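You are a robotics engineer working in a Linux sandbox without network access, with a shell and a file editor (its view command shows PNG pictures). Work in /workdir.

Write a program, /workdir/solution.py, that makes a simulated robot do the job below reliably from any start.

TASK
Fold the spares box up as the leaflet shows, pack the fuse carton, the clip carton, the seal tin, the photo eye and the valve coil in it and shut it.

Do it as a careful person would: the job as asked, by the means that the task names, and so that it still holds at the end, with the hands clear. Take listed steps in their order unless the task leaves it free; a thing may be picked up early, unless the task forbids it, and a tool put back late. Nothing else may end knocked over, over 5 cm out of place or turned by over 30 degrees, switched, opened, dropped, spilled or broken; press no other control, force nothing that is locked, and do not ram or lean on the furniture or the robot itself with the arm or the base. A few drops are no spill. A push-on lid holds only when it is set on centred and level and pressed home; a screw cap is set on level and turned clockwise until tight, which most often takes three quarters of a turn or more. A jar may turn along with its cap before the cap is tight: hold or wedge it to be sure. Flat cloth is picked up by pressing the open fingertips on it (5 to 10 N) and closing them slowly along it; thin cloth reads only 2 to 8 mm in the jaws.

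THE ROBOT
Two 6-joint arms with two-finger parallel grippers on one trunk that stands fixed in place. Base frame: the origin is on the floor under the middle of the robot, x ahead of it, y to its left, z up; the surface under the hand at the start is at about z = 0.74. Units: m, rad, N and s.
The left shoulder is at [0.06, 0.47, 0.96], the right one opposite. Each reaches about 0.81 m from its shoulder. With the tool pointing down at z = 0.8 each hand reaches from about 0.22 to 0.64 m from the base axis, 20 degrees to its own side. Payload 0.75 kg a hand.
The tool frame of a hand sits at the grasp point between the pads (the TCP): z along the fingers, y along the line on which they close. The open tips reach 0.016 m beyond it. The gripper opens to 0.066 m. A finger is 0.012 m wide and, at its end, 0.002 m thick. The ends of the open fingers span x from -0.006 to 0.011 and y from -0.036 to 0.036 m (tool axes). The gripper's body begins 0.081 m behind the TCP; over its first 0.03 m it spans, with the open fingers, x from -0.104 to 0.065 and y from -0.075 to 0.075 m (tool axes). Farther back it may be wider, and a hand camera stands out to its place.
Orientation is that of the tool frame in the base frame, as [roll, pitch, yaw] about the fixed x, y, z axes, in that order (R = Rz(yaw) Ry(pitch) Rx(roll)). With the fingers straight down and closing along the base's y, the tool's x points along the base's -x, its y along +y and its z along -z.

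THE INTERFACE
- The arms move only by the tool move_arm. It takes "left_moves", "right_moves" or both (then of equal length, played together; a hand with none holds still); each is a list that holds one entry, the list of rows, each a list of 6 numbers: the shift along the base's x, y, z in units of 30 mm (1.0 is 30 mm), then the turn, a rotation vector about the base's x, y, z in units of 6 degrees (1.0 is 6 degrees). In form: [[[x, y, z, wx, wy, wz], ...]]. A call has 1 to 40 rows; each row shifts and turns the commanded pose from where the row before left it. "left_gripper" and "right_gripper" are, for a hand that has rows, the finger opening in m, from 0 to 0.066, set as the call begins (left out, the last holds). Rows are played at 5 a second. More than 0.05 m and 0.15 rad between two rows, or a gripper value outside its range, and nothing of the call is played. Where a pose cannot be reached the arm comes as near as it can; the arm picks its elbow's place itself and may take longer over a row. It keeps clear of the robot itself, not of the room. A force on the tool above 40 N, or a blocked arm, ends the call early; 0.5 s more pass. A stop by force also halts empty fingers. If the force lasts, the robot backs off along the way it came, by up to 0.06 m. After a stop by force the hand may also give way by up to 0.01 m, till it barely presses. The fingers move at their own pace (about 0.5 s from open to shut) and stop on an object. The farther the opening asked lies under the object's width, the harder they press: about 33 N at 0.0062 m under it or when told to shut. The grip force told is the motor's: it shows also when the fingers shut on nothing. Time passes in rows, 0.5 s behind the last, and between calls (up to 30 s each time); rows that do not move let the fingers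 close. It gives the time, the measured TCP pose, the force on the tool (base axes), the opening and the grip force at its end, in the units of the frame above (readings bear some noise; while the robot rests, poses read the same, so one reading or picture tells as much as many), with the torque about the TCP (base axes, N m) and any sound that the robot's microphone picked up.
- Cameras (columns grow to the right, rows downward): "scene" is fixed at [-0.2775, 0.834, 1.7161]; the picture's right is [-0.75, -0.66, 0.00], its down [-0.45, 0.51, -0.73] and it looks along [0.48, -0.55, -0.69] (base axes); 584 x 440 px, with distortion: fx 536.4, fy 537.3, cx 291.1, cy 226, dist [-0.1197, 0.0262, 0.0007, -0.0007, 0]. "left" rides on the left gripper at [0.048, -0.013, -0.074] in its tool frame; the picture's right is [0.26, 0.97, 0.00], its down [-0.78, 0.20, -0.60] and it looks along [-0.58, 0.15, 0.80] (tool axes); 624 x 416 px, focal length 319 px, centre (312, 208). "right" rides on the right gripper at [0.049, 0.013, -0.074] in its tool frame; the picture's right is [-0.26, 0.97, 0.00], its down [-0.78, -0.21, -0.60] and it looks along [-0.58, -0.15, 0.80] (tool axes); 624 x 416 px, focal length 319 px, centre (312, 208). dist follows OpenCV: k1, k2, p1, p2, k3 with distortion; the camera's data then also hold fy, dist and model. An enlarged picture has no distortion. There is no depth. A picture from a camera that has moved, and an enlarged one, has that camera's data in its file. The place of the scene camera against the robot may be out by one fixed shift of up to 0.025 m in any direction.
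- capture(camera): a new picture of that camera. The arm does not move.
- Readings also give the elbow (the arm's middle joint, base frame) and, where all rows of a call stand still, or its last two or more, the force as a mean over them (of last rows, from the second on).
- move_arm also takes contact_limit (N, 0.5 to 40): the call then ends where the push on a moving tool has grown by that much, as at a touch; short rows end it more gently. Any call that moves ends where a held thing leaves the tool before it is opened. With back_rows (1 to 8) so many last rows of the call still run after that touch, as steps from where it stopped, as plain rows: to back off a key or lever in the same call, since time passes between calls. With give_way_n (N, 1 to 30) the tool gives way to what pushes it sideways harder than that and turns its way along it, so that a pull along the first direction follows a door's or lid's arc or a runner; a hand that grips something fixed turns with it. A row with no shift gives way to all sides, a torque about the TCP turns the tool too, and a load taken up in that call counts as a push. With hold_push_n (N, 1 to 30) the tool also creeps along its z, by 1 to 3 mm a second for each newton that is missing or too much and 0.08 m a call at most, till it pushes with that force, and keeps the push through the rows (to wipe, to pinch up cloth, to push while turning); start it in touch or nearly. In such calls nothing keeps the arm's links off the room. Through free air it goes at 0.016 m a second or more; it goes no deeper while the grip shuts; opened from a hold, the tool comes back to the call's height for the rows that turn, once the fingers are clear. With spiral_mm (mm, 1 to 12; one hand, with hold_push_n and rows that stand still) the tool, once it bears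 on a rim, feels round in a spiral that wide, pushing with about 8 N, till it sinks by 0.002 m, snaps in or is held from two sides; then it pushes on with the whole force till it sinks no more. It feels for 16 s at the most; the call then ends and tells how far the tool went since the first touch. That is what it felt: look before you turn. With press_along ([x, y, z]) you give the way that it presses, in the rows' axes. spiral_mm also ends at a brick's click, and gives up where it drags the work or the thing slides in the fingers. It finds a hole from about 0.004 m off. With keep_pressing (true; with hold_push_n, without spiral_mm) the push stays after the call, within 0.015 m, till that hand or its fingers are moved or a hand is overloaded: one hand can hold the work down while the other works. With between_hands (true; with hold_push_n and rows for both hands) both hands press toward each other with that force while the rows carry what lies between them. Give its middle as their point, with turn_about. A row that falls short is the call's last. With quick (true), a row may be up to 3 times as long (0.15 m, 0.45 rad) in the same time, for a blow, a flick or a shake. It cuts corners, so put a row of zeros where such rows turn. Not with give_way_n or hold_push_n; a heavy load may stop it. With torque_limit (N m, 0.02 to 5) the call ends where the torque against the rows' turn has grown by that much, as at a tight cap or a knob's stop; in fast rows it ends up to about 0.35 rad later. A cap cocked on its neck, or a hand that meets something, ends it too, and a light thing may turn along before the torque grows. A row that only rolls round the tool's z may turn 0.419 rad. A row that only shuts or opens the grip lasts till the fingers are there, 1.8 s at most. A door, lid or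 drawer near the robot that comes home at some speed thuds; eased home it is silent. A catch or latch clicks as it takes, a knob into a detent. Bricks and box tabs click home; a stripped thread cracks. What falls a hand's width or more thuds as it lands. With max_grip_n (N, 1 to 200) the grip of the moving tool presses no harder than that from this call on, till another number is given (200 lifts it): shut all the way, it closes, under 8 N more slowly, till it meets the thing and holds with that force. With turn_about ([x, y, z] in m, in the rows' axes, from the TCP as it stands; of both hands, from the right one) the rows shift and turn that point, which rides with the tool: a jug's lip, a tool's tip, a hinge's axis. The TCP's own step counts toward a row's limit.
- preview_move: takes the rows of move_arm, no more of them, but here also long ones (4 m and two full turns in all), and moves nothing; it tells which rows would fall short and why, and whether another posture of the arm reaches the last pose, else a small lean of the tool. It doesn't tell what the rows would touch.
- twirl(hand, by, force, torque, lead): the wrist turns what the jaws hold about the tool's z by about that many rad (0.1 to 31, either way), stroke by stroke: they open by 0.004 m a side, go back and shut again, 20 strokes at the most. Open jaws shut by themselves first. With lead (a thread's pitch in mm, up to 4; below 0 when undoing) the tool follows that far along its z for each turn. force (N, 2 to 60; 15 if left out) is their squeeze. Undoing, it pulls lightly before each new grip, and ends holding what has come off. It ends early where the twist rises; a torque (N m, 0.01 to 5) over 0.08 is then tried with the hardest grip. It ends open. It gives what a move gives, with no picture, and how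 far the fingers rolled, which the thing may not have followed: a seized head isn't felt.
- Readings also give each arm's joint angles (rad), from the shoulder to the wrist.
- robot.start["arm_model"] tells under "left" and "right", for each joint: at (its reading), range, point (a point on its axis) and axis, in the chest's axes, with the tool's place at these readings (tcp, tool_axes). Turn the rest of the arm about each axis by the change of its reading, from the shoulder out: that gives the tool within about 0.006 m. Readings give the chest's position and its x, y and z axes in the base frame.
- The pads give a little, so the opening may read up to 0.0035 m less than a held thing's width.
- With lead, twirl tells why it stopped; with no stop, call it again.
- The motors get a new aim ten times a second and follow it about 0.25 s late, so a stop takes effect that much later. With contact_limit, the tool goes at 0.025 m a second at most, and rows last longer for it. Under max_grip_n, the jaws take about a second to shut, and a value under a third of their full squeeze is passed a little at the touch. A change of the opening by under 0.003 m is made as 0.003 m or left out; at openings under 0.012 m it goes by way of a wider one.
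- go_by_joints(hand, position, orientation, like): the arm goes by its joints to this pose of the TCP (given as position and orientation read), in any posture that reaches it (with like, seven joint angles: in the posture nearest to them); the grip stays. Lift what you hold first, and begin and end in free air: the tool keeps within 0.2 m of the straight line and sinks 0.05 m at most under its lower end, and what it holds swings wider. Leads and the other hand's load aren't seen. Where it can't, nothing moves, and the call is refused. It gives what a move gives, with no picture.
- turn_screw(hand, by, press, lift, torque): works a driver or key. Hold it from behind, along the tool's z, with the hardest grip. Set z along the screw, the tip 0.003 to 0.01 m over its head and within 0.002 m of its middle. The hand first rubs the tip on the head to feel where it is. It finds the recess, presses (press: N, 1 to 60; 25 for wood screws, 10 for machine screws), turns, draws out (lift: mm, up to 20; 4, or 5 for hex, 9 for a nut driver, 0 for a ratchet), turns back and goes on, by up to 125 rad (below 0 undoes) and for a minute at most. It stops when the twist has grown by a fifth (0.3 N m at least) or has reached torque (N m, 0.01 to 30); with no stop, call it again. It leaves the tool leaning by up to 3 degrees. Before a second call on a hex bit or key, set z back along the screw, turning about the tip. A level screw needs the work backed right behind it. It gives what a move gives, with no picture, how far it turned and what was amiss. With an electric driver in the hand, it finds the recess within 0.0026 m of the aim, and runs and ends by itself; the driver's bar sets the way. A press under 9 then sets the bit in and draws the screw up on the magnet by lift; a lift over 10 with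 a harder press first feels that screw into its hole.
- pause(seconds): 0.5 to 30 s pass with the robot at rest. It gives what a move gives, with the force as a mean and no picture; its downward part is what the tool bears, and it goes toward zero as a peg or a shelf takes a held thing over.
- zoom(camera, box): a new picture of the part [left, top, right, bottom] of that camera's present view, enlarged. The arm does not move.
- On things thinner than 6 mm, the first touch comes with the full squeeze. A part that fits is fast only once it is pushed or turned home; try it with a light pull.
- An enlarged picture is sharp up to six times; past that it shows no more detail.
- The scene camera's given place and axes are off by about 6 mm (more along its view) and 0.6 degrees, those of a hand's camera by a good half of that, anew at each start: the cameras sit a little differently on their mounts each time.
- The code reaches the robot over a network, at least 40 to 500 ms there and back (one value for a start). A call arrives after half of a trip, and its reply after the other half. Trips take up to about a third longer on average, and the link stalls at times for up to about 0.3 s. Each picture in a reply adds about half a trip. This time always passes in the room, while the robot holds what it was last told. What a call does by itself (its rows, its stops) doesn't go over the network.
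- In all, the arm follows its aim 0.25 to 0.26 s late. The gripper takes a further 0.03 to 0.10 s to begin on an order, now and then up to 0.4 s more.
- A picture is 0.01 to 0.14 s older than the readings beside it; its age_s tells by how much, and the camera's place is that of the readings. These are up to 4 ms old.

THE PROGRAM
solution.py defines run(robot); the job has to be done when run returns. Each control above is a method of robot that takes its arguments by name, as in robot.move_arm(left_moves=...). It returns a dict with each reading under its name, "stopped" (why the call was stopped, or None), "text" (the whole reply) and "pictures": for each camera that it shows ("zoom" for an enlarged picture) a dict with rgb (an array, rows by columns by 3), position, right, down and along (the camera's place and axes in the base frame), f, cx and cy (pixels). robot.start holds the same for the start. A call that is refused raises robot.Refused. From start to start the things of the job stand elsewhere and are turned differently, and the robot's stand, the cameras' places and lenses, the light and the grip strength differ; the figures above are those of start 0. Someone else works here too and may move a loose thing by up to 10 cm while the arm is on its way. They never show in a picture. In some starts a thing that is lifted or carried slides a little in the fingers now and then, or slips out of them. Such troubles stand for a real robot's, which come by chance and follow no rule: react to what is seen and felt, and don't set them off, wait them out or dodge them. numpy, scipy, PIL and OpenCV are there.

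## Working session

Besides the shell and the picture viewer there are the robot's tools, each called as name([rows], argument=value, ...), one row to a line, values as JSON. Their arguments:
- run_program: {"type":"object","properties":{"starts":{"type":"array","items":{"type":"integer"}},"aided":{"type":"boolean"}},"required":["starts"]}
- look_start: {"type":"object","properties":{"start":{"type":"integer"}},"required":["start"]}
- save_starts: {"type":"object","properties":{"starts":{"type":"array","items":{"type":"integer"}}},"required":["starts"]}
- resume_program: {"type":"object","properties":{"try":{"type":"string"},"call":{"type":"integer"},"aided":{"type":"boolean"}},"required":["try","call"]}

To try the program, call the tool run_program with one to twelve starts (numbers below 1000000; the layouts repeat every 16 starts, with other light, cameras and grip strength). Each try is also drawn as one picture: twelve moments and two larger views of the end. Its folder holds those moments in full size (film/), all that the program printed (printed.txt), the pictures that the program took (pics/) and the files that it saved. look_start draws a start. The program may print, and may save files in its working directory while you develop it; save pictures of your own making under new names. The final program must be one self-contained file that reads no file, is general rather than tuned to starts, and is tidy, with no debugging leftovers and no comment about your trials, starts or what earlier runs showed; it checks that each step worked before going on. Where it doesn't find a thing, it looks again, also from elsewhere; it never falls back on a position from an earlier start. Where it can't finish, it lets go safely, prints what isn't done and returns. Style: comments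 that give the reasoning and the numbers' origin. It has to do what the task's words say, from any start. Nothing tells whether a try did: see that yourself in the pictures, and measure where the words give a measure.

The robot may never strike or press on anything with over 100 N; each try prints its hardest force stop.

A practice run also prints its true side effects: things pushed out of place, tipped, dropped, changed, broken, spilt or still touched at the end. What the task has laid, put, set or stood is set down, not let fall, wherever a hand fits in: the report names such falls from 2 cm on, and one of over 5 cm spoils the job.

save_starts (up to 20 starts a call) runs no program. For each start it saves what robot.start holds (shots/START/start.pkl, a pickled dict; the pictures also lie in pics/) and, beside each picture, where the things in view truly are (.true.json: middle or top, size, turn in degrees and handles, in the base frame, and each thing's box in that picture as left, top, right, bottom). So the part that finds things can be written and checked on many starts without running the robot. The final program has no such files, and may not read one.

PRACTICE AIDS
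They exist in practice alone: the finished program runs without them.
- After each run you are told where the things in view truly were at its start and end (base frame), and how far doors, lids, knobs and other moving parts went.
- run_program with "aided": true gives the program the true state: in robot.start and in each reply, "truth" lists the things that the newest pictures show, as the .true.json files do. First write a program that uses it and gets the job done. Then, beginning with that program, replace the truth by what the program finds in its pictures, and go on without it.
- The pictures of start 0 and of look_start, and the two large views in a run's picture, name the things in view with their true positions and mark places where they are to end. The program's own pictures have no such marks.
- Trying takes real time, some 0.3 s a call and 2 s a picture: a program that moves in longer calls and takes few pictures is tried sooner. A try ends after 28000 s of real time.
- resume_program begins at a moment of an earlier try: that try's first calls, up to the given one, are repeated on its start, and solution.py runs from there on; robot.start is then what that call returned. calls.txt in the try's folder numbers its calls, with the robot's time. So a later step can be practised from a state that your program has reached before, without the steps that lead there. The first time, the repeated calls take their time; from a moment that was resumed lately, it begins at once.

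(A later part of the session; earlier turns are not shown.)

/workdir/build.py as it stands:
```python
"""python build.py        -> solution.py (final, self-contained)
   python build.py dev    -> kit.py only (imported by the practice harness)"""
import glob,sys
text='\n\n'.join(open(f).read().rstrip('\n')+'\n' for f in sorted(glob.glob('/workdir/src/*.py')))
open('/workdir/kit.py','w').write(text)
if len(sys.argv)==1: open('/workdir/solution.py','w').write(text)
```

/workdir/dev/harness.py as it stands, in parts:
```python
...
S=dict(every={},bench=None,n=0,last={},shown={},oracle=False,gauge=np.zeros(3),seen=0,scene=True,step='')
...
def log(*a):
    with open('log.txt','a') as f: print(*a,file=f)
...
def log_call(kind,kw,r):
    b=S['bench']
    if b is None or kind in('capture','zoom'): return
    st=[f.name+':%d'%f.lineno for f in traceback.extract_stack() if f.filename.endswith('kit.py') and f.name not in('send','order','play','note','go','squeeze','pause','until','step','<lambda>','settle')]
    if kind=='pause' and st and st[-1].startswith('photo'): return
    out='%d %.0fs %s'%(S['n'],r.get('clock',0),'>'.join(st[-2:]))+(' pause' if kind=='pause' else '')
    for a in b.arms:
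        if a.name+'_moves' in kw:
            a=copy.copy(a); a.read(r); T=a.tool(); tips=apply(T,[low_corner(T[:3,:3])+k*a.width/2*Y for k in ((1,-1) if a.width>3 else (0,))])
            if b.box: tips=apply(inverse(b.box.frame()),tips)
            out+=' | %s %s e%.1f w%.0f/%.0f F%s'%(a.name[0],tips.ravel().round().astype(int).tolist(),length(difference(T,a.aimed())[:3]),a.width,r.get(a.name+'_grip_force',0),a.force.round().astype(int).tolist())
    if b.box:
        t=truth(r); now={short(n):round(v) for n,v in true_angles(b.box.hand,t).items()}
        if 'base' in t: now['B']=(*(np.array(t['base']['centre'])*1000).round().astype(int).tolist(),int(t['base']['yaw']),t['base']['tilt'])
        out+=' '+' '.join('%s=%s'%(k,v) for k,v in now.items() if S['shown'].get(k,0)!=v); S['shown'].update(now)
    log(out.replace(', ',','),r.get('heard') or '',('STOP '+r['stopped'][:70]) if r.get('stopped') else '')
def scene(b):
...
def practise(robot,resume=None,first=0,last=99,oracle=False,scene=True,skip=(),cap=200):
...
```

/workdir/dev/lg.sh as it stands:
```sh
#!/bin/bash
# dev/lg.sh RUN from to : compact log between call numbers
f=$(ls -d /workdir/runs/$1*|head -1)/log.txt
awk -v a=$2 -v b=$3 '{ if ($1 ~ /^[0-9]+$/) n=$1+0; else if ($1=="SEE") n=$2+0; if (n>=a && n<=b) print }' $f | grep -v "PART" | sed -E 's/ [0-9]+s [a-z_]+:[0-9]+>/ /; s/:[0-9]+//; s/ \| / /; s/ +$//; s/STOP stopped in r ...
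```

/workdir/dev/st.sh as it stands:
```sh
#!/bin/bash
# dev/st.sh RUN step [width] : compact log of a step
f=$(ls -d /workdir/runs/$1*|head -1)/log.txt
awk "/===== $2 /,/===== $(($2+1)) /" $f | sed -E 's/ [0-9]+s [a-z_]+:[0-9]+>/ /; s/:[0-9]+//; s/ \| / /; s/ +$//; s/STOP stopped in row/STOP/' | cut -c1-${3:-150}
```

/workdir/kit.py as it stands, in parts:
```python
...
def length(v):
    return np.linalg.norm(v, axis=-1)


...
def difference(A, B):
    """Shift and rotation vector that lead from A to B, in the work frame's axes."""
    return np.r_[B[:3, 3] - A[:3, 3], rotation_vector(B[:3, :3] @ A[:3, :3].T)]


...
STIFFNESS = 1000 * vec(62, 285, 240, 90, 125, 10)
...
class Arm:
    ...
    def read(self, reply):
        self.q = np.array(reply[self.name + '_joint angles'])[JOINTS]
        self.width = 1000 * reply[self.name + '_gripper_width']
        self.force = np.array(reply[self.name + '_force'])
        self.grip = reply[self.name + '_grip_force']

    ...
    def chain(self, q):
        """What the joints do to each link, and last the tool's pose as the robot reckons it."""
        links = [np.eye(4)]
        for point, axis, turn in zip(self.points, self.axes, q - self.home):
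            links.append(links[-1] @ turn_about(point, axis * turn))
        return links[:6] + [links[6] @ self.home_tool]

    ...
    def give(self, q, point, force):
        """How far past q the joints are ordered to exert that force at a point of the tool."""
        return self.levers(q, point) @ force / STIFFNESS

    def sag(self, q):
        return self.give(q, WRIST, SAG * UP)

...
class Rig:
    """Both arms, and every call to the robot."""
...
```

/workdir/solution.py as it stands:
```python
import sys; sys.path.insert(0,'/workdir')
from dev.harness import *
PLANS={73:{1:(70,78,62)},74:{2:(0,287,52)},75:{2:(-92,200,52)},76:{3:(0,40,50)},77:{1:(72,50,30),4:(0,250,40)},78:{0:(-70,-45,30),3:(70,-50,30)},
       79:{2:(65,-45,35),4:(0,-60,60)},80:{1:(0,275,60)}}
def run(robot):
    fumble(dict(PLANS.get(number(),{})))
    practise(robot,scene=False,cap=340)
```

```bash
cd /workdir; python - <<'E'
s=open('dev/harness.py').read()
a="        out+=' '+' '.join('%s=%s'%(k,v) for k,v in now.items() if S['shown'].get(k,0)!=v); S['shown'].update(now)\n"
b=a+"        if any('lock_tabs' in x for x in st) and 'inner wall' in t: out+=' <%.1f %.1f %.1f>'%(t.get('front wall',{'now':0})['now'],t.get('wall top',{'now':0})['now'],t.get('wall top',{'now':0})['now']+t['inner wall']['now'])\n"
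assert s.count(a)==1; open('dev/harness.py','w').write(s.replace(a,b))
E
for r in 084_start69 084_start72 084_start66 085_start77 085_start73 085_start80 084_start65; do echo $r $(dev/st.sh $r 8 170 | awk '/SEE/{s=$2} /roll_front/{print s; exit}'); done; dev/lg.sh 084_start64 1 2000 150 | grep -B2 -A1 lock_tabs | head -14;  dev/lg.sh 084_start69 1 2000 150 | grep -B2 lock_tabs | head -14
```

```text
084_start69 454
084_start72 478
084_start66 398
085_start77 443
085_start73 432
085_start80 400
084_start65 461
418 roll_through l [6,37,5] e6.6 w0/21 F[-2,3,17] wt=95 iw=63 B=(378,-13,743,-3,1)
419 roll_through r [3,-58,26,3,-80,29] e8.6 w22/24 F[2,0,2] iw=64
420 lock_tabs r [3,-62,25,3,-81,27] e2.5 w19/24 F[5,7,-4] wt=87 iw=76 bw=0 ns=89 ffe=90 B=(378,-13,742,-3,0)
421 lock_tabs r [3,-65,25,3,-82,26] e2.1 w17/18 F[5,6,-4] fw=89 wt=81 iw=86 B=(378,-13,741,-3,0)
422 lock_tabs r [3,-72,26,3,-80,26] e1.5 w9/21 F[4,2,-5] fw=90 wt=71 iw=110
423 lock_tabs r [3,-73,26,3,-81,26] e2.3 w8/21 F[2,3,-6] iw=109 B=(378,-13,742,-3,0)
424 lock_tabs r [2,-71,25,2,-80,26] e2.4 w9/18 F[-6,-9,3] wt=74 iw=106 B=(378,-13,741,-3,0)
425 lock_tabs r [2,-72,25,2,-81,26] e5.0 w10/18 F[-8,-11,9] wt=79 iw=101
426 lock_tabs r [4,-71,24,4,-81,26] e7.7 w11/18 F[-9,-13,12] wt=80 B=(379,-12,741,-3,0) click, click
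427 relax r [3,-71,24,3,-81,26] e0.4 w11/18 F[-1,-1,-1]
466 roll_through l [1,52,5] e4.5 w0/26 F[1,-1,16]
467 roll_through r [3,-60,27,3,-81,31] e9.9 w22/8 F[-6,-10,1] B=(387,-13,742,-5,0)
468 lock_tabs r [4,-63,28,4,-81,30] e1.3 w18/32 F[4,3,-2] wt=84 iw=79 nfe=92 ffe=92 B=(387,-12,742,-5,0)
469 lock_tabs r [4,-68,29,4,-80,29] e1.1 w12/30 F[3,2,-2] wt=70 iw=103 nfe=91 ffe=91 B=(387,-12,741,-5,0)
470 lock_tabs r [4,-69,29,4,-80,29] e1.6 w11/14 F[3,4,-1] wt=68 iw=107
471 lock_tabs r [5,-70,28,5,-80,29] e2.9 w10/17 F[-8,-10,2] wt=69 iw=109
472 lock_tabs r [6,-70,27,6,-81,29] e5.2 w11/17 F[-9,-13,6] B=(388,-11,741,-4,0)
473 lock_tabs r [6,-69,27,6,-81,30] e8.2 w12/17 F[-9,-15,10] B=(389,-11,741,-4,0)
474 lock_tabs r [8,-68,26,8,-81,30] e11.1 w14/18 F[-6,-9,14] B=(390,-10,741,-4,0)
--
484 roll_through r [1,-54,22,1,-83,25] e1.3 w29/0 F[-4,-6,1]
485 roll_through r [-1,-61,18,-1,-83,22] e1.6 w23/0 F[-6,-6,3]
486 lock_tabs r [1,-69,19,1,-78,20] e2.3 w9/33 F[7,7,-2] wt=69 iw=111 B=(391,-9,741,-3,0)
487 lock_tabs r [0,-69,19,0,-78,20] e1.6 w9/17 F[6,6,-3]
```

```bash
cd /workdir && grep -h "left the tool" runs/085_start73/calls.txt | head -2 | cut -c1-600; ls runs/085_start73 | head -8; python - <<'E'
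s=open('dev/harness.py').read()
s=s.replace("('STOP '+r['stopped'][:70])","('STOP '+r['stopped'][:S.get('stoplen',70)])")
open('dev/harness.py','w').write(s)
E
sed -n '/^44[0-4]\b/p' runs/085_start73/calls.txt | cut -c1-420
```

```text
1.ckpt
10.ckpt
11.ckpt
12.ckpt
13.ckpt
14.ckpt
15.ckpt
16.ckpt
440 935.0 s move_arm
441 936.2 s move_arm
442 937.4 s move_arm
443 938.9 s move_arm
444 940.3 s move_arm
```

```bash
cd /workdir && python build.py dev && cat > solution.py <<'F'
import sys; sys.path.insert(0,'/workdir')
from dev.harness import *
def run(robot):
    S['stoplen']=400
    practise(robot,resume=('085_start73','c432'),first=8,last=8,scene=False,cap=45)
F
```

```text
(no output)
```

resume_program(try="085_start73", call=432, aided=true)

```text
start 73: the program ran to its end; ended at 986 s after 47 calls; force stops 0; side effects: kit carton is still touched; kit carton front is still touched; kit carton inner is still touched; picture: runs/086_start73/film.png
truly, at the start (base frame, m): spares box middle [0.331, -0.058, 0.741], turned -3.0 degrees; fuse carton middle [0.321, -0.367, 0.75], turned -157.0 degrees; spares box inside top [0.331, -0.056, 0.743], turned -3.0 degrees; clip carton middle [0.256, 0.324, 0.75], turned 84.0 degrees; seal tin middle [0.398, -0.429, 0.749], turned -11.0 degrees; photo eye middle [0.453, -0.286, 0.75], turned 78.0 degrees; valve coil middle [0.35, 0.328, 0.751], turned 132.0 degrees; spares box inner wall middle [0.322, -0.225, 0.741], turned to -0.0 degrees (shut 90.0, open 0.0); spares box right front ear middle [0.448, -0.171, 0.741], turned to -0.0 degrees (shut 90.0, open 0.0); spares box back wall middle [0.336, 0.05, 0.741], turned to -0.0 degrees (shut 90.0, open 0.0); spares box wall top middle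 [0.324, -0.196, 0.741], turned to -0.0 degrees (shut 90.0, open 0.0); spares box left back ear middle [0.213, 0.056, 0.741], turned to 0.0 degrees (shut 90.0, open 0.0); spares box front wall middle [0.325, -0.166, 0.741], turned to -0.0 degrees (shut 90.0, open 0.0); spares box lid middle [0.341, 0.153, 0.741], turned to 0.0 degrees (shut 90.0, open 0.0); spares box left side middle [0.208, -0.052, 0.741], turned to 0.0 degrees (shut 90.0, open 0.0); spares box left lid wing middle [0.229, 0.162, 0.741], turned to 0.0 degrees (shut 90.0, open 0.0)
truly, at the end (base frame, m): spares box middle [0.388, -0.014, 0.742], turned -4.0 degrees; fuse carton middle [0.321, -0.367, 0.75], turned -157.0 degrees; spares box inside top [0.388, -0.012, 0.743], turned -4.0 degrees; clip carton middle [0.488, 0.433, 0.75], turned 84.0 degrees; seal tin middle [0.398, -0.429, 0.749], turned -11.0 degrees; photo eye middle [0.487, -0.366, 0.75], turned 81.0 degrees; valve coil middle [0.398, 0.435, 0.751], turned 130.0 degrees; spares box inner wall middle [0.382, -0.088, 0.77], turned to 102.4 degrees (shut 90.0, open 0.0); spares box front wall middle [0.382, -0.095, 0.769], turned to 90.4 degrees (shut 90.0, open 0.0); spares box wall top middle [0.382, -0.091, 0.796], turned to 78.0 degrees (shut 90.0, open 0.0); spares box back wall middle [0.396, 0.094, 0.742], turned to 0.2 degrees (shut 90.0, open 0.0); spares box right back ear middle [0.461, 0.059, 0.769], turned to 90.3 degrees (shut 90.0, open 0.0); spares box right front ear middle [0.45, -0.096, 0.769], turned to 90.0 degrees (shut 90.0, open 0.0); spares box left back ear middle [0.326, 0.069, 0.768], turned to 90.0 degrees (shut 90.0, open 0.0); spares box right side middle [0.485, -0.021, 0.768], turned to 88.7 degrees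 (shut 90.0, open 0.0); spares box left side middle [0.291, -0.006, 0.768], turned to 89.7 degrees (shut 90.0, open 0.0)
truly, parts that move: spares box inner wall turns from 90 (shut) to 0 (open) degrees: -0 at the start, -0 to 109.8 on the way, 102.4 at the end; spares box right front ear turns from 90 (shut) to 0 (open) degrees: -0 at the start, -32.3 to 152 on the way, 90 at the end; spares box back wall turns from 90 (shut) to 0 (open) degrees: -0 at the start, -0.8 to 0.9 on the way, 0.2 at the end; spares box wall top turns from 90 (shut) to 0 (open) degrees: -0 at the start, -0.3 to 98.3 on the way, 78 at the end; spares box left back ear turns from 90 (shut) to 0 (open) degrees: 0 at the start, -47.1 to 151.9 on the way, 90 at the end; spares box front wall turns from 90 (shut) to 0 (open) degrees: -0 at the start, -0.1 to 90.7 on the way, 90.4 at the end; spares box lid turns from 90 (shut) to 0 (open) degrees: 0 at the start, 0 to 0 on the way, -0 at the end; spares box left side turns from 90 (shut) to 0 (open) degrees: 0 at the start, 0 to 151.5 on the way, 89.7 at the end
CRASH 8 raise and lock the front wall ^^^^^^^^^^^^
  File "/workdir/kit.py", line 470, in play
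    stopped = self.order(orders, grip or {}, options)
  File "/workdir/kit.py", line 446, in order
    stopped = self.send(poses, grip, options)
  File "/workdir/dev/harness.py", line 98, in send
    r=_send(b,*a)
  File "/workdir/kit.py", line 432, in send
    stopped = self.note(self.robot.move_arm(**moves, **widths, **options))['stopped']
                        ~~~~~~~~~~~~~~~~~~~^^^^^^^^^^^^^^^^^^^^^^^^^^^^^^
  File "/workdir/dev/harness.py", line 12, in g
    if S['n']>S.get('cap',1e9): S['cap']=1e9; raise RuntimeError('call cap')
                                              ^^^^^^^^^^^^^^^^^^^^^^^^^^^^^^
RuntimeError: call cap

real 139 s calls  total 478
```

```bash
cd /workdir && grep -m1 "left the tool" runs/086*/log.txt | cut -c120-520; dev/lg.sh 086 437 460 130
```

```text
  STOP stopped in row 3 (right hand): the held thing left the tool; the commanded pose is now the measured one
437 roll_through r [1,-40,52,1,-87,39] e1.4 w48/0 F[-4,-6,3] fw=85 wt=78 iw=25
438 roll_through r [0,-40,40,0,-83,38] e2.4 w43/0 F[-5,-6,4] fw=90 wt=87 iw=28 nfe=90 fs=89 ffe=92
439 roll_through r [1,-45,31,1,-83,34] e3.5 w38/2 F[-5,-7,6] wt=96 iw=34 fs=90 ffe=91
440 roll_through r [2,-55,21,2,-84,25] e2.1 w29/1 F[3,3,3] wt=97 iw=54 B=(384,-18,741,-5,0)  STOP 3 (right hand): the held thing l
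441 roll_through l [1,53,4] e6.6 w0/16 F[1,0,9] iw=52 ffe=90
442 roll_through l [0,52,4] e5.9 w0/16 F[0,0,11]
443 roll_through r [2,-53,24,1,-82,28] e3.2 w29/6 F[4,5,-6] bw=1 B=(384,-17,742,-5,1)
444 roll_through r [5,-59,29,5,-80,32] e12.2 w21/14 F[1,2,5] iw=61 bw=0 B=(387,-14,741,-4,0)  STOP 2 (right hand): the held thing 
445 roll_through l [3,55,4] e9.4 w0/16 F[3,-1,5] iw=57 B=(388,-14,742,-4,0)
446 roll_through l [3,55,4] e9.4 w0/16 F[2,0,14] B=(387,-14,742,-4,0)
447 roll_through r [4,-58,29,4,-80,32] e11.8 w22/5 F[0,-4,2] iw=59 B=(387,-14,741,-5,0)
448 lock_tabs r [4,-59,31,4,-78,33] e1.5 w19/18 F[4,3,1] wt=95 iw=63 <90.4 95.0 158.3>
449 lock_tabs r [3,-60,31,3,-78,32] e1.7 w18/16 F[4,5,0]  <90.4 95.0 158.3>
450 lock_tabs r [3,-60,32,3,-78,32] e0.9 w17/14 F[4,3,2] iw=64 <89.9 95.4 159.0>
451 lock_tabs r [4,-62,33,4,-78,32] e0.9 w16/13 F[4,4,0] fw=89 wt=96 <88.9 95.7 160.2>
452 lock_tabs r [3,-62,34,3,-78,32] e1.8 w16/12 F[5,4,-2]  <88.9 95.7 160.2>
453 lock_tabs r [4,-62,35,4,-78,33] e0.9 w16/20 F[5,5,-4]  <88.9 95.7 160.2>
454 lock_tabs r [3,-63,34,3,-78,32] e0.6 w16/20 F[4,5,-6] iw=65 B=(387,-14,742,-5,0) <88.9 95.7 160.3>
455 lock_tabs r [3,-62,35,3,-77,33] e3.4 w15/20 F[-6,-8,6] B=(387,-14,741,-5,0) <88.9 95.7 160.3>
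456 lock_tabs r [3,-62,33,3,-78,33] e5.3 w16/20 F[-8,-11,10]  <88.9 95.7 160.3>
457 lock_tabs r [4,-62,33,4,-78,33] e8.7 w16/20 F[-10,-13,16]  <88.9 95.6 160.3>
458 lock_tabs r [4,-61,33,4,-77,34] e11.7 w17/20 F[-9,-12,17] fw=90 wt=90 iw=70 <90.4 90.5 160.4>
459 relax r [3,-60,32,3,-77,33] e0.9 w17/20 F[-3,-5,0] fs=89 B=(387,-14,741,-4,0) <90.4 90.2 160.3>
460 roll_through r [1,-51,25,1,-80,28] e4.6 w29/1 F[-5,-5,5] fw=88 wt=92 iw=58
```

```bash
cd /workdir; cat >> dev/harness.py <<'E'
def watch_orders():
    """log believed order minus the order that the force readings imply (TCP, mm)"""
    _s=Rig.send
    def send(b,*a):
        r=_s(b,*a); out=''
        for arm in b.arms:
            *links,_=arm.chain(arm.q); axes=np.array([l[:3,:3]@x for l,x in zip(links,arm.axes)])
            f=arm.q+arm.sag(arm.q)-arm.give(arm.q,np.zeros(3),arm.force); g=f-axes@(1000*np.array(S['last'][arm.name+'_torque']))/STIFFNESS
            out+=' %s F%s %s %s'%(arm.name[0],arm.force.round().astype(int).tolist(),*[np.r_[d[:3],np.degrees(length(d[3:]))].round(1).tolist() for d in (difference(arm.chain(x)[-1],arm.command) for x in (f,g))])
        log('     ORD',out.replace(', ',',')); return r
    Rig.send=send
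E
cat > solution.py <<'F'
import sys; sys.path.insert(0,'/workdir')
from dev.harness import *
def run(robot):
    watch_orders()
    practise(robot,resume=('085_start73','c432'),first=8,last=8,scene=False,cap=18)
F
```

```text
(no output)
```

resume_program(try="085_start73", call=432, aided=true)

```text
start 73: the program ran to its end; ended at 948 s after 20 calls; force stops 0; side effects: kit carton is still touched; kit carton front is still touched; kit carton inner is still touched; picture: runs/087_start73/film.png
truly, at the start (base frame, m): spares box middle [0.331, -0.058, 0.741], turned -3.0 degrees; fuse carton middle [0.321, -0.367, 0.75], turned -157.0 degrees; spares box inside top [0.331, -0.056, 0.743], turned -3.0 degrees; clip carton middle [0.256, 0.324, 0.75], turned 84.0 degrees; seal tin middle [0.398, -0.429, 0.749], turned -11.0 degrees; photo eye middle [0.453, -0.286, 0.75], turned 78.0 degrees; valve coil middle [0.35, 0.328, 0.751], turned 132.0 degrees; spares box inner wall middle [0.322, -0.225, 0.741], turned to -0.0 degrees (shut 90.0, open 0.0); spares box right front ear middle [0.448, -0.171, 0.741], turned to -0.0 degrees (shut 90.0, open 0.0); spares box back wall middle [0.336, 0.05, 0.741], turned to -0.0 degrees (shut 90.0, open 0.0); spares box wall top middle [0.324, -0.196, 0.741], turned to -0.0 degrees (shut 90.0, open 0.0); spares box left back ear middle [0.213, 0.056, 0.741], turned to 0.0 degrees (shut 90.0, open 0.0); spares box front wall middle [0.325, -0.166, 0.741], turned to -0.0 degrees (shut 90.0, open 0.0); spares box lid middle [0.341, 0.153, 0.741], turned to 0.0 degrees (shut 90.0, open 0.0); spares box left side middle [0.208, -0.052, 0.741], turned to 0.0 degrees (shut 90.0, open 0.0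); spares box left lid wing middle [0.229, 0.162, 0.741], turned to 0.0 degrees (shut 90.0, open 0.0)
truly, at the end (base frame, m): spares box middle [0.384, -0.017, 0.741], turned -5.0 degrees; fuse carton middle [0.321, -0.367, 0.75], turned -157.0 degrees; spares box inside top [0.384, -0.015, 0.743], turned -5.0 degrees; seal tin middle [0.398, -0.429, 0.749], turned -11.0 degrees; photo eye middle [0.487, -0.366, 0.75], turned 81.0 degrees; valve coil middle [0.398, 0.435, 0.751], turned 130.0 degrees; spares box wall top middle [0.377, -0.095, 0.794], turned to 95.4 degrees (shut 90.0, open 0.0); spares box inner wall middle [0.378, -0.083, 0.77], turned to 64.9 degrees (shut 90.0, open 0.0); spares box front wall middle [0.377, -0.098, 0.768], turned to 88.9 degrees (shut 90.0, open 0.0); spares box back wall middle [0.394, 0.091, 0.741], turned to 0.0 degrees (shut 90.0, open 0.0); spares box right front ear middle [0.444, -0.101, 0.768], turned to 89.6 degrees (shut 90.0, open 0.0); spares box right back ear middle [0.458, 0.055, 0.768], turned to 90.4 degrees (shut 90.0, open 0.0); spares box left front ear middle [0.31, -0.089, 0.768], turned to 89.6 degrees (shut 90.0, open 0.0); spares box left back ear middle [0.324, 0.067, 0.768], turned to 90.0 degrees (shut 90.0, open 0.0); spares box right side middle [0.48, -0.025, 0.768], turned to 90.0 degrees (shut 90.0, open 0.0); spares box left side middle [0.288, -0.008, 0.768], turned to 90.0 degrees (shut 90.0, open 0.0)
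truly, parts that move: spares box inner wall turns from 90 (shut) to 0 (open) degrees: -0 at the start, -0 to 64.9 on the way, 64.9 at the end; spares box right front ear turns from 90 (shut) to 0 (open) degrees: -0 at the start, -0 to 90.7 on the way, 89.6 at the end; spares box back wall turns from 90 (shut) to 0 (open) degrees: -0 at the start, -0 to 1.5 on the way, 0 at the end; spares box wall top turns from 90 (shut) to 0 (open) degrees: -0 at the start, -0 to 97.1 on the way, 95.4 at the end; spares box left back ear turns from 90 (shut) to 0 (open) degrees: 0 at the start, 0 to 90 on the way, 90 at the end; spares box front wall turns from 90 (shut) to 0 (open) degrees: -0 at the start, -0 to 90.5 on the way, 88.9 at the end; spares box lid turns from 90 (shut) to 0 (open) degrees: 0 at the start, 0 to 0 on the way, -0 at the end; spares box left side turns from 90 (shut) to 0 (open) degrees: 0 at the start, 0 to 90 on the way, 90 at the end
CRASH 8 raise and lock the front wall .order(orders, grip or {}, options)
  File "/workdir/kit.py", line 446, in order
    stopped = self.send(poses, grip, options)
  File "/workdir/dev/harness.py", line 184, in send
    r=_s(b,*a); out=''
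  File "/workdir/dev/harness.py", line 98, in send
    r=_send(b,*a)
  File "/workdir/kit.py", line 432, in send
    stopped = self.note(self.robot.move_arm(**moves, **widths, **options))['stopped']
                        ~~~~~~~~~~~~~~~~~~~^^^^^^^^^^^^^^^^^^^^^^^^^^^^^^
  File "/workdir/dev/harness.py", line 12, in g
    if S['n']>S.get('cap',1e9): S['cap']=1e9; raise RuntimeError('call cap')
                                              ^^^^^^^^^^^^^^^^^^^^^^^^^^^^^^
RuntimeError: call cap

real 60 s calls  total 451
```

```bash
cd /workdir && sed -E 's/ [0-9]+s [a-z_]+:[0-9]+>/ /; s/:[0-9]+//; s/ F\[.*STOP.*/ STOP/; /^[0-9]/s/ F\[.*//' runs/087*/log.txt | cut -c1-150 | head -40
```

```text
===== 8 raise and lock the front wall
433 travel | r [-1,-110,74,-1,-147,31] e3.8 w57/0
     ORD  l F[-1,0,13] [-3.6,-0.3,-3.6,1.0] [-3.9,-0.3,-3.7,0.8] r F[-4,-2,3] [-3.5,5.7,0.1,1.5] [-3.4,5.5,-0.0,1.7]
434 roll_front | r [-2,-108,79,-2,-144,35] e2.6 w57/0
     ORD  l F[0,0,14] [1.5,1.9,-1.7,0.6] [1.2,1.8,-1.7,0.4] r F[-1,0,-4] [1.1,-0.8,1.5,0.4] [1.7,-1.4,1.4,0.7]
435 roll_front | r [2,-109,81,2,-145,37] e3.5 w57/0
     ORD  l F[-1,1,13] [-2.1,1.2,-3.6,0.9] [-2.3,1.3,-3.7,0.6] r F[4,2,-3] [2.4,-3.7,0.5,1.0] [1.7,-3.1,0.7,0.9]
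436 roll_front | r [-1,-109,75,-1,-146,32] e2.8 w57/0
     ORD  l F[-1,0,13] [-4.5,-0.9,-3.2,1.1] [-4.8,-1.0,-3.4,0.8] r F[0,0,1] [-3.1,-0.7,-3.7,0.6] [-2.7,-1.0,-3.7,0.8]
437 arc | r [3,-46,72,2,-90,36] e2.3 w57/1
     ORD  l F[0,-1,14] [-2.6,-1.5,-1.5,1.0] [-2.7,-1.5,-1.6,0.6] r F[1,-3,-3] [6.3,-4.7,3.4,1.2] [5.9,-4.7,3.2,1.1]
438 roll_through | r [1,-43,67,1,-88,42] e3.7 w51/0
     ORD  l F[-1,-1,14] [-3.5,-2.0,-1.5,1.1] [-3.6,-1.9,-1.6,0.7] r F[-4,-6,2] [-4.4,-2.3,-10.3,1.6] [-3.3,-2.7,-9.9,1.6]
439 roll_through | r [0,-38,52,0,-85,39] e2.3 w49/0
     ORD  l F[0,0,14] [1.4,1.1,-1.2,0.6] [1.0,1.1,-1.4,0.4] r F[-4,-5,2] [-4.1,-5.1,-8.8,1.8] [-3.6,-5.0,-8.3,1.7]
440 roll_through | r [0,-40,39,0,-83,37] e1.4 w43/0
     ORD  l F[-1,0,14] [-2.5,-0.2,-2.3,0.9] [-2.5,-0.3,-2.2,0.6] r F[-5,-6,3] [-4.8,-3.9,-7.3,2.0] [-4.3,-3.7,-6.9,2.0]
441 roll_through | r [1,-46,31,1,-83,33] e3.1 w37/1
     ORD  l F[0,0,13] [-0.1,1.1,-2.3,0.7] [-0.1,1.1,-2.3,0.5] r F[-5,-6,5] [-4.0,-3.0,-6.5,1.7] [-3.7,-2.8,-6.2,1.6]
442 roll_through | r [1,-53,22,1,-83,26] e1.0 w30/2 STOP
     ORD  l F[0,2,4] [2.7,6.8,-6.5,1.1] [1.8,6.7,-7.0,1.2] r F[3,4,2] [-1.9,-0.3,-6.9,0.4] [-2.3,-0.5,-7.3,0.7]
443 roll_through | l [0,52,4] e5.4 w0/16
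     ORD  l F[1,-1,8] [-3.1,3.1,-8.2,1.0] [-4.4,2.9,-8.8,1.2] r F[3,4,2] [-0.0,-1.5,-6.2,0.4] [-0.4,-1.7,-6.5,0.5]
444 roll_through | l [0,52,4] e5.5 w0/15
     ORD  l F[1,0,14] [4.3,2.7,-0.3,0.5] [2.7,2.4,-1.0,0.3] r F[4,4,1] [1.2,-3.0,-7.4,0.5] [0.7,-3.2,-7.7,0.6]
445 roll_through | r [1,-53,23,1,-83,26] e1.8 w30/5
     ORD  l F[3,0,16] [12.1,5.1,2.7,1.3] [10.4,4.7,2.1,1.0] r F[2,2,-6] [-1.8,-1.0,-2.4,0.5] [-1.6,-0.9,-2.3,0.6]
446 roll_through | r [3,-58,28,3,-79,31] e11.2 w22/17 STOP
     ORD  l F[0,1,4] [0.2,4.7,-6.2,0.9] [-1.1,4.5,-6.9,1.1] r F[3,3,2] [-0.4,-3.0,-7.7,0.7] [-0.6,-1.7,-7.1,0.7]
447 roll_through | l [2,54,5] e7.7 w0/16
     ORD  l F[2,0,10] [3.9,5.6,-6.3,0.8] [2.2,5.4,-7.1,0.8] r F[2,1,0] [-1.9,-4.2,-10.1,1.2] [-2.1,-3.3,-9.7,1.1]
448 roll_through | r [4,-59,28,4,-80,31] e10.7 w22/17
     ORD  l F[2,0,10] [3.2,5.5,-6.6,0.8] [2.1,5.5,-7.2,1.0] r F[0,-1,2] [-5.1,-9.3,-16.1,2.9] [-5.4,-6.9,-15.0,2.4]
449 lock_tabs | r [3,-62,26,3,-82,28] e3.3 w20/19
     ORD  l F[0,0,6] [-4.9,4.5,-12.4,1.7] [-4.6,4.5,-12.2,1.6] r F[6,8,-3] [4.4,8.1,10.5,2.6] [4.0,8.8,10.7,2.8]
450 lock_tabs | r [2,-62,25,2,-81,26] e3.1 w20/17
     ORD  l F[0,-1,3] [-7.0,5.8,-16.5,2.2] [-6.3,5.9,-16.2,2.1] r F[6,7,-2] [5.1,4.9,10.5,2.5] [4.4,5.5,10.5,2.6]
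451 lock_tabs | r [2,-62,26,2,-81,26] e1.2 w19/16
     ORD  l F[-1,1,5] [-6.9,4.9,-14.4,2.0] [-6.7,4.9,-14.2,2.0] r F[6,7,-3] [6.6,3.6,8.4,2.4] [5.8,3.9,8.1,2.4]
```

```bash
cd /workdir; ls; wc -l src/*.py; cat solution.py | head -30
```

```text
__pycache__
build.py
dev
kit.py
lib
pics
runs
shots
solution.py
src
start0
   130 src/a_geometry.py
    51 src/b_hand.py
   323 src/c_arm.py
   126 src/d_box.py
   419 src/e_sight.py
   340 src/f_bench.py
   376 src/g_fold.py
   342 src/h_pack.py
   153 src/i_lid.py
    30 src/j_run.py
  2290 total
import sys; sys.path.insert(0,'/workdir')
from dev.harness import *
def run(robot):
    watch_orders()
    practise(robot,resume=('085_start73','c432'),first=8,last=8,scene=False,cap=18)
```

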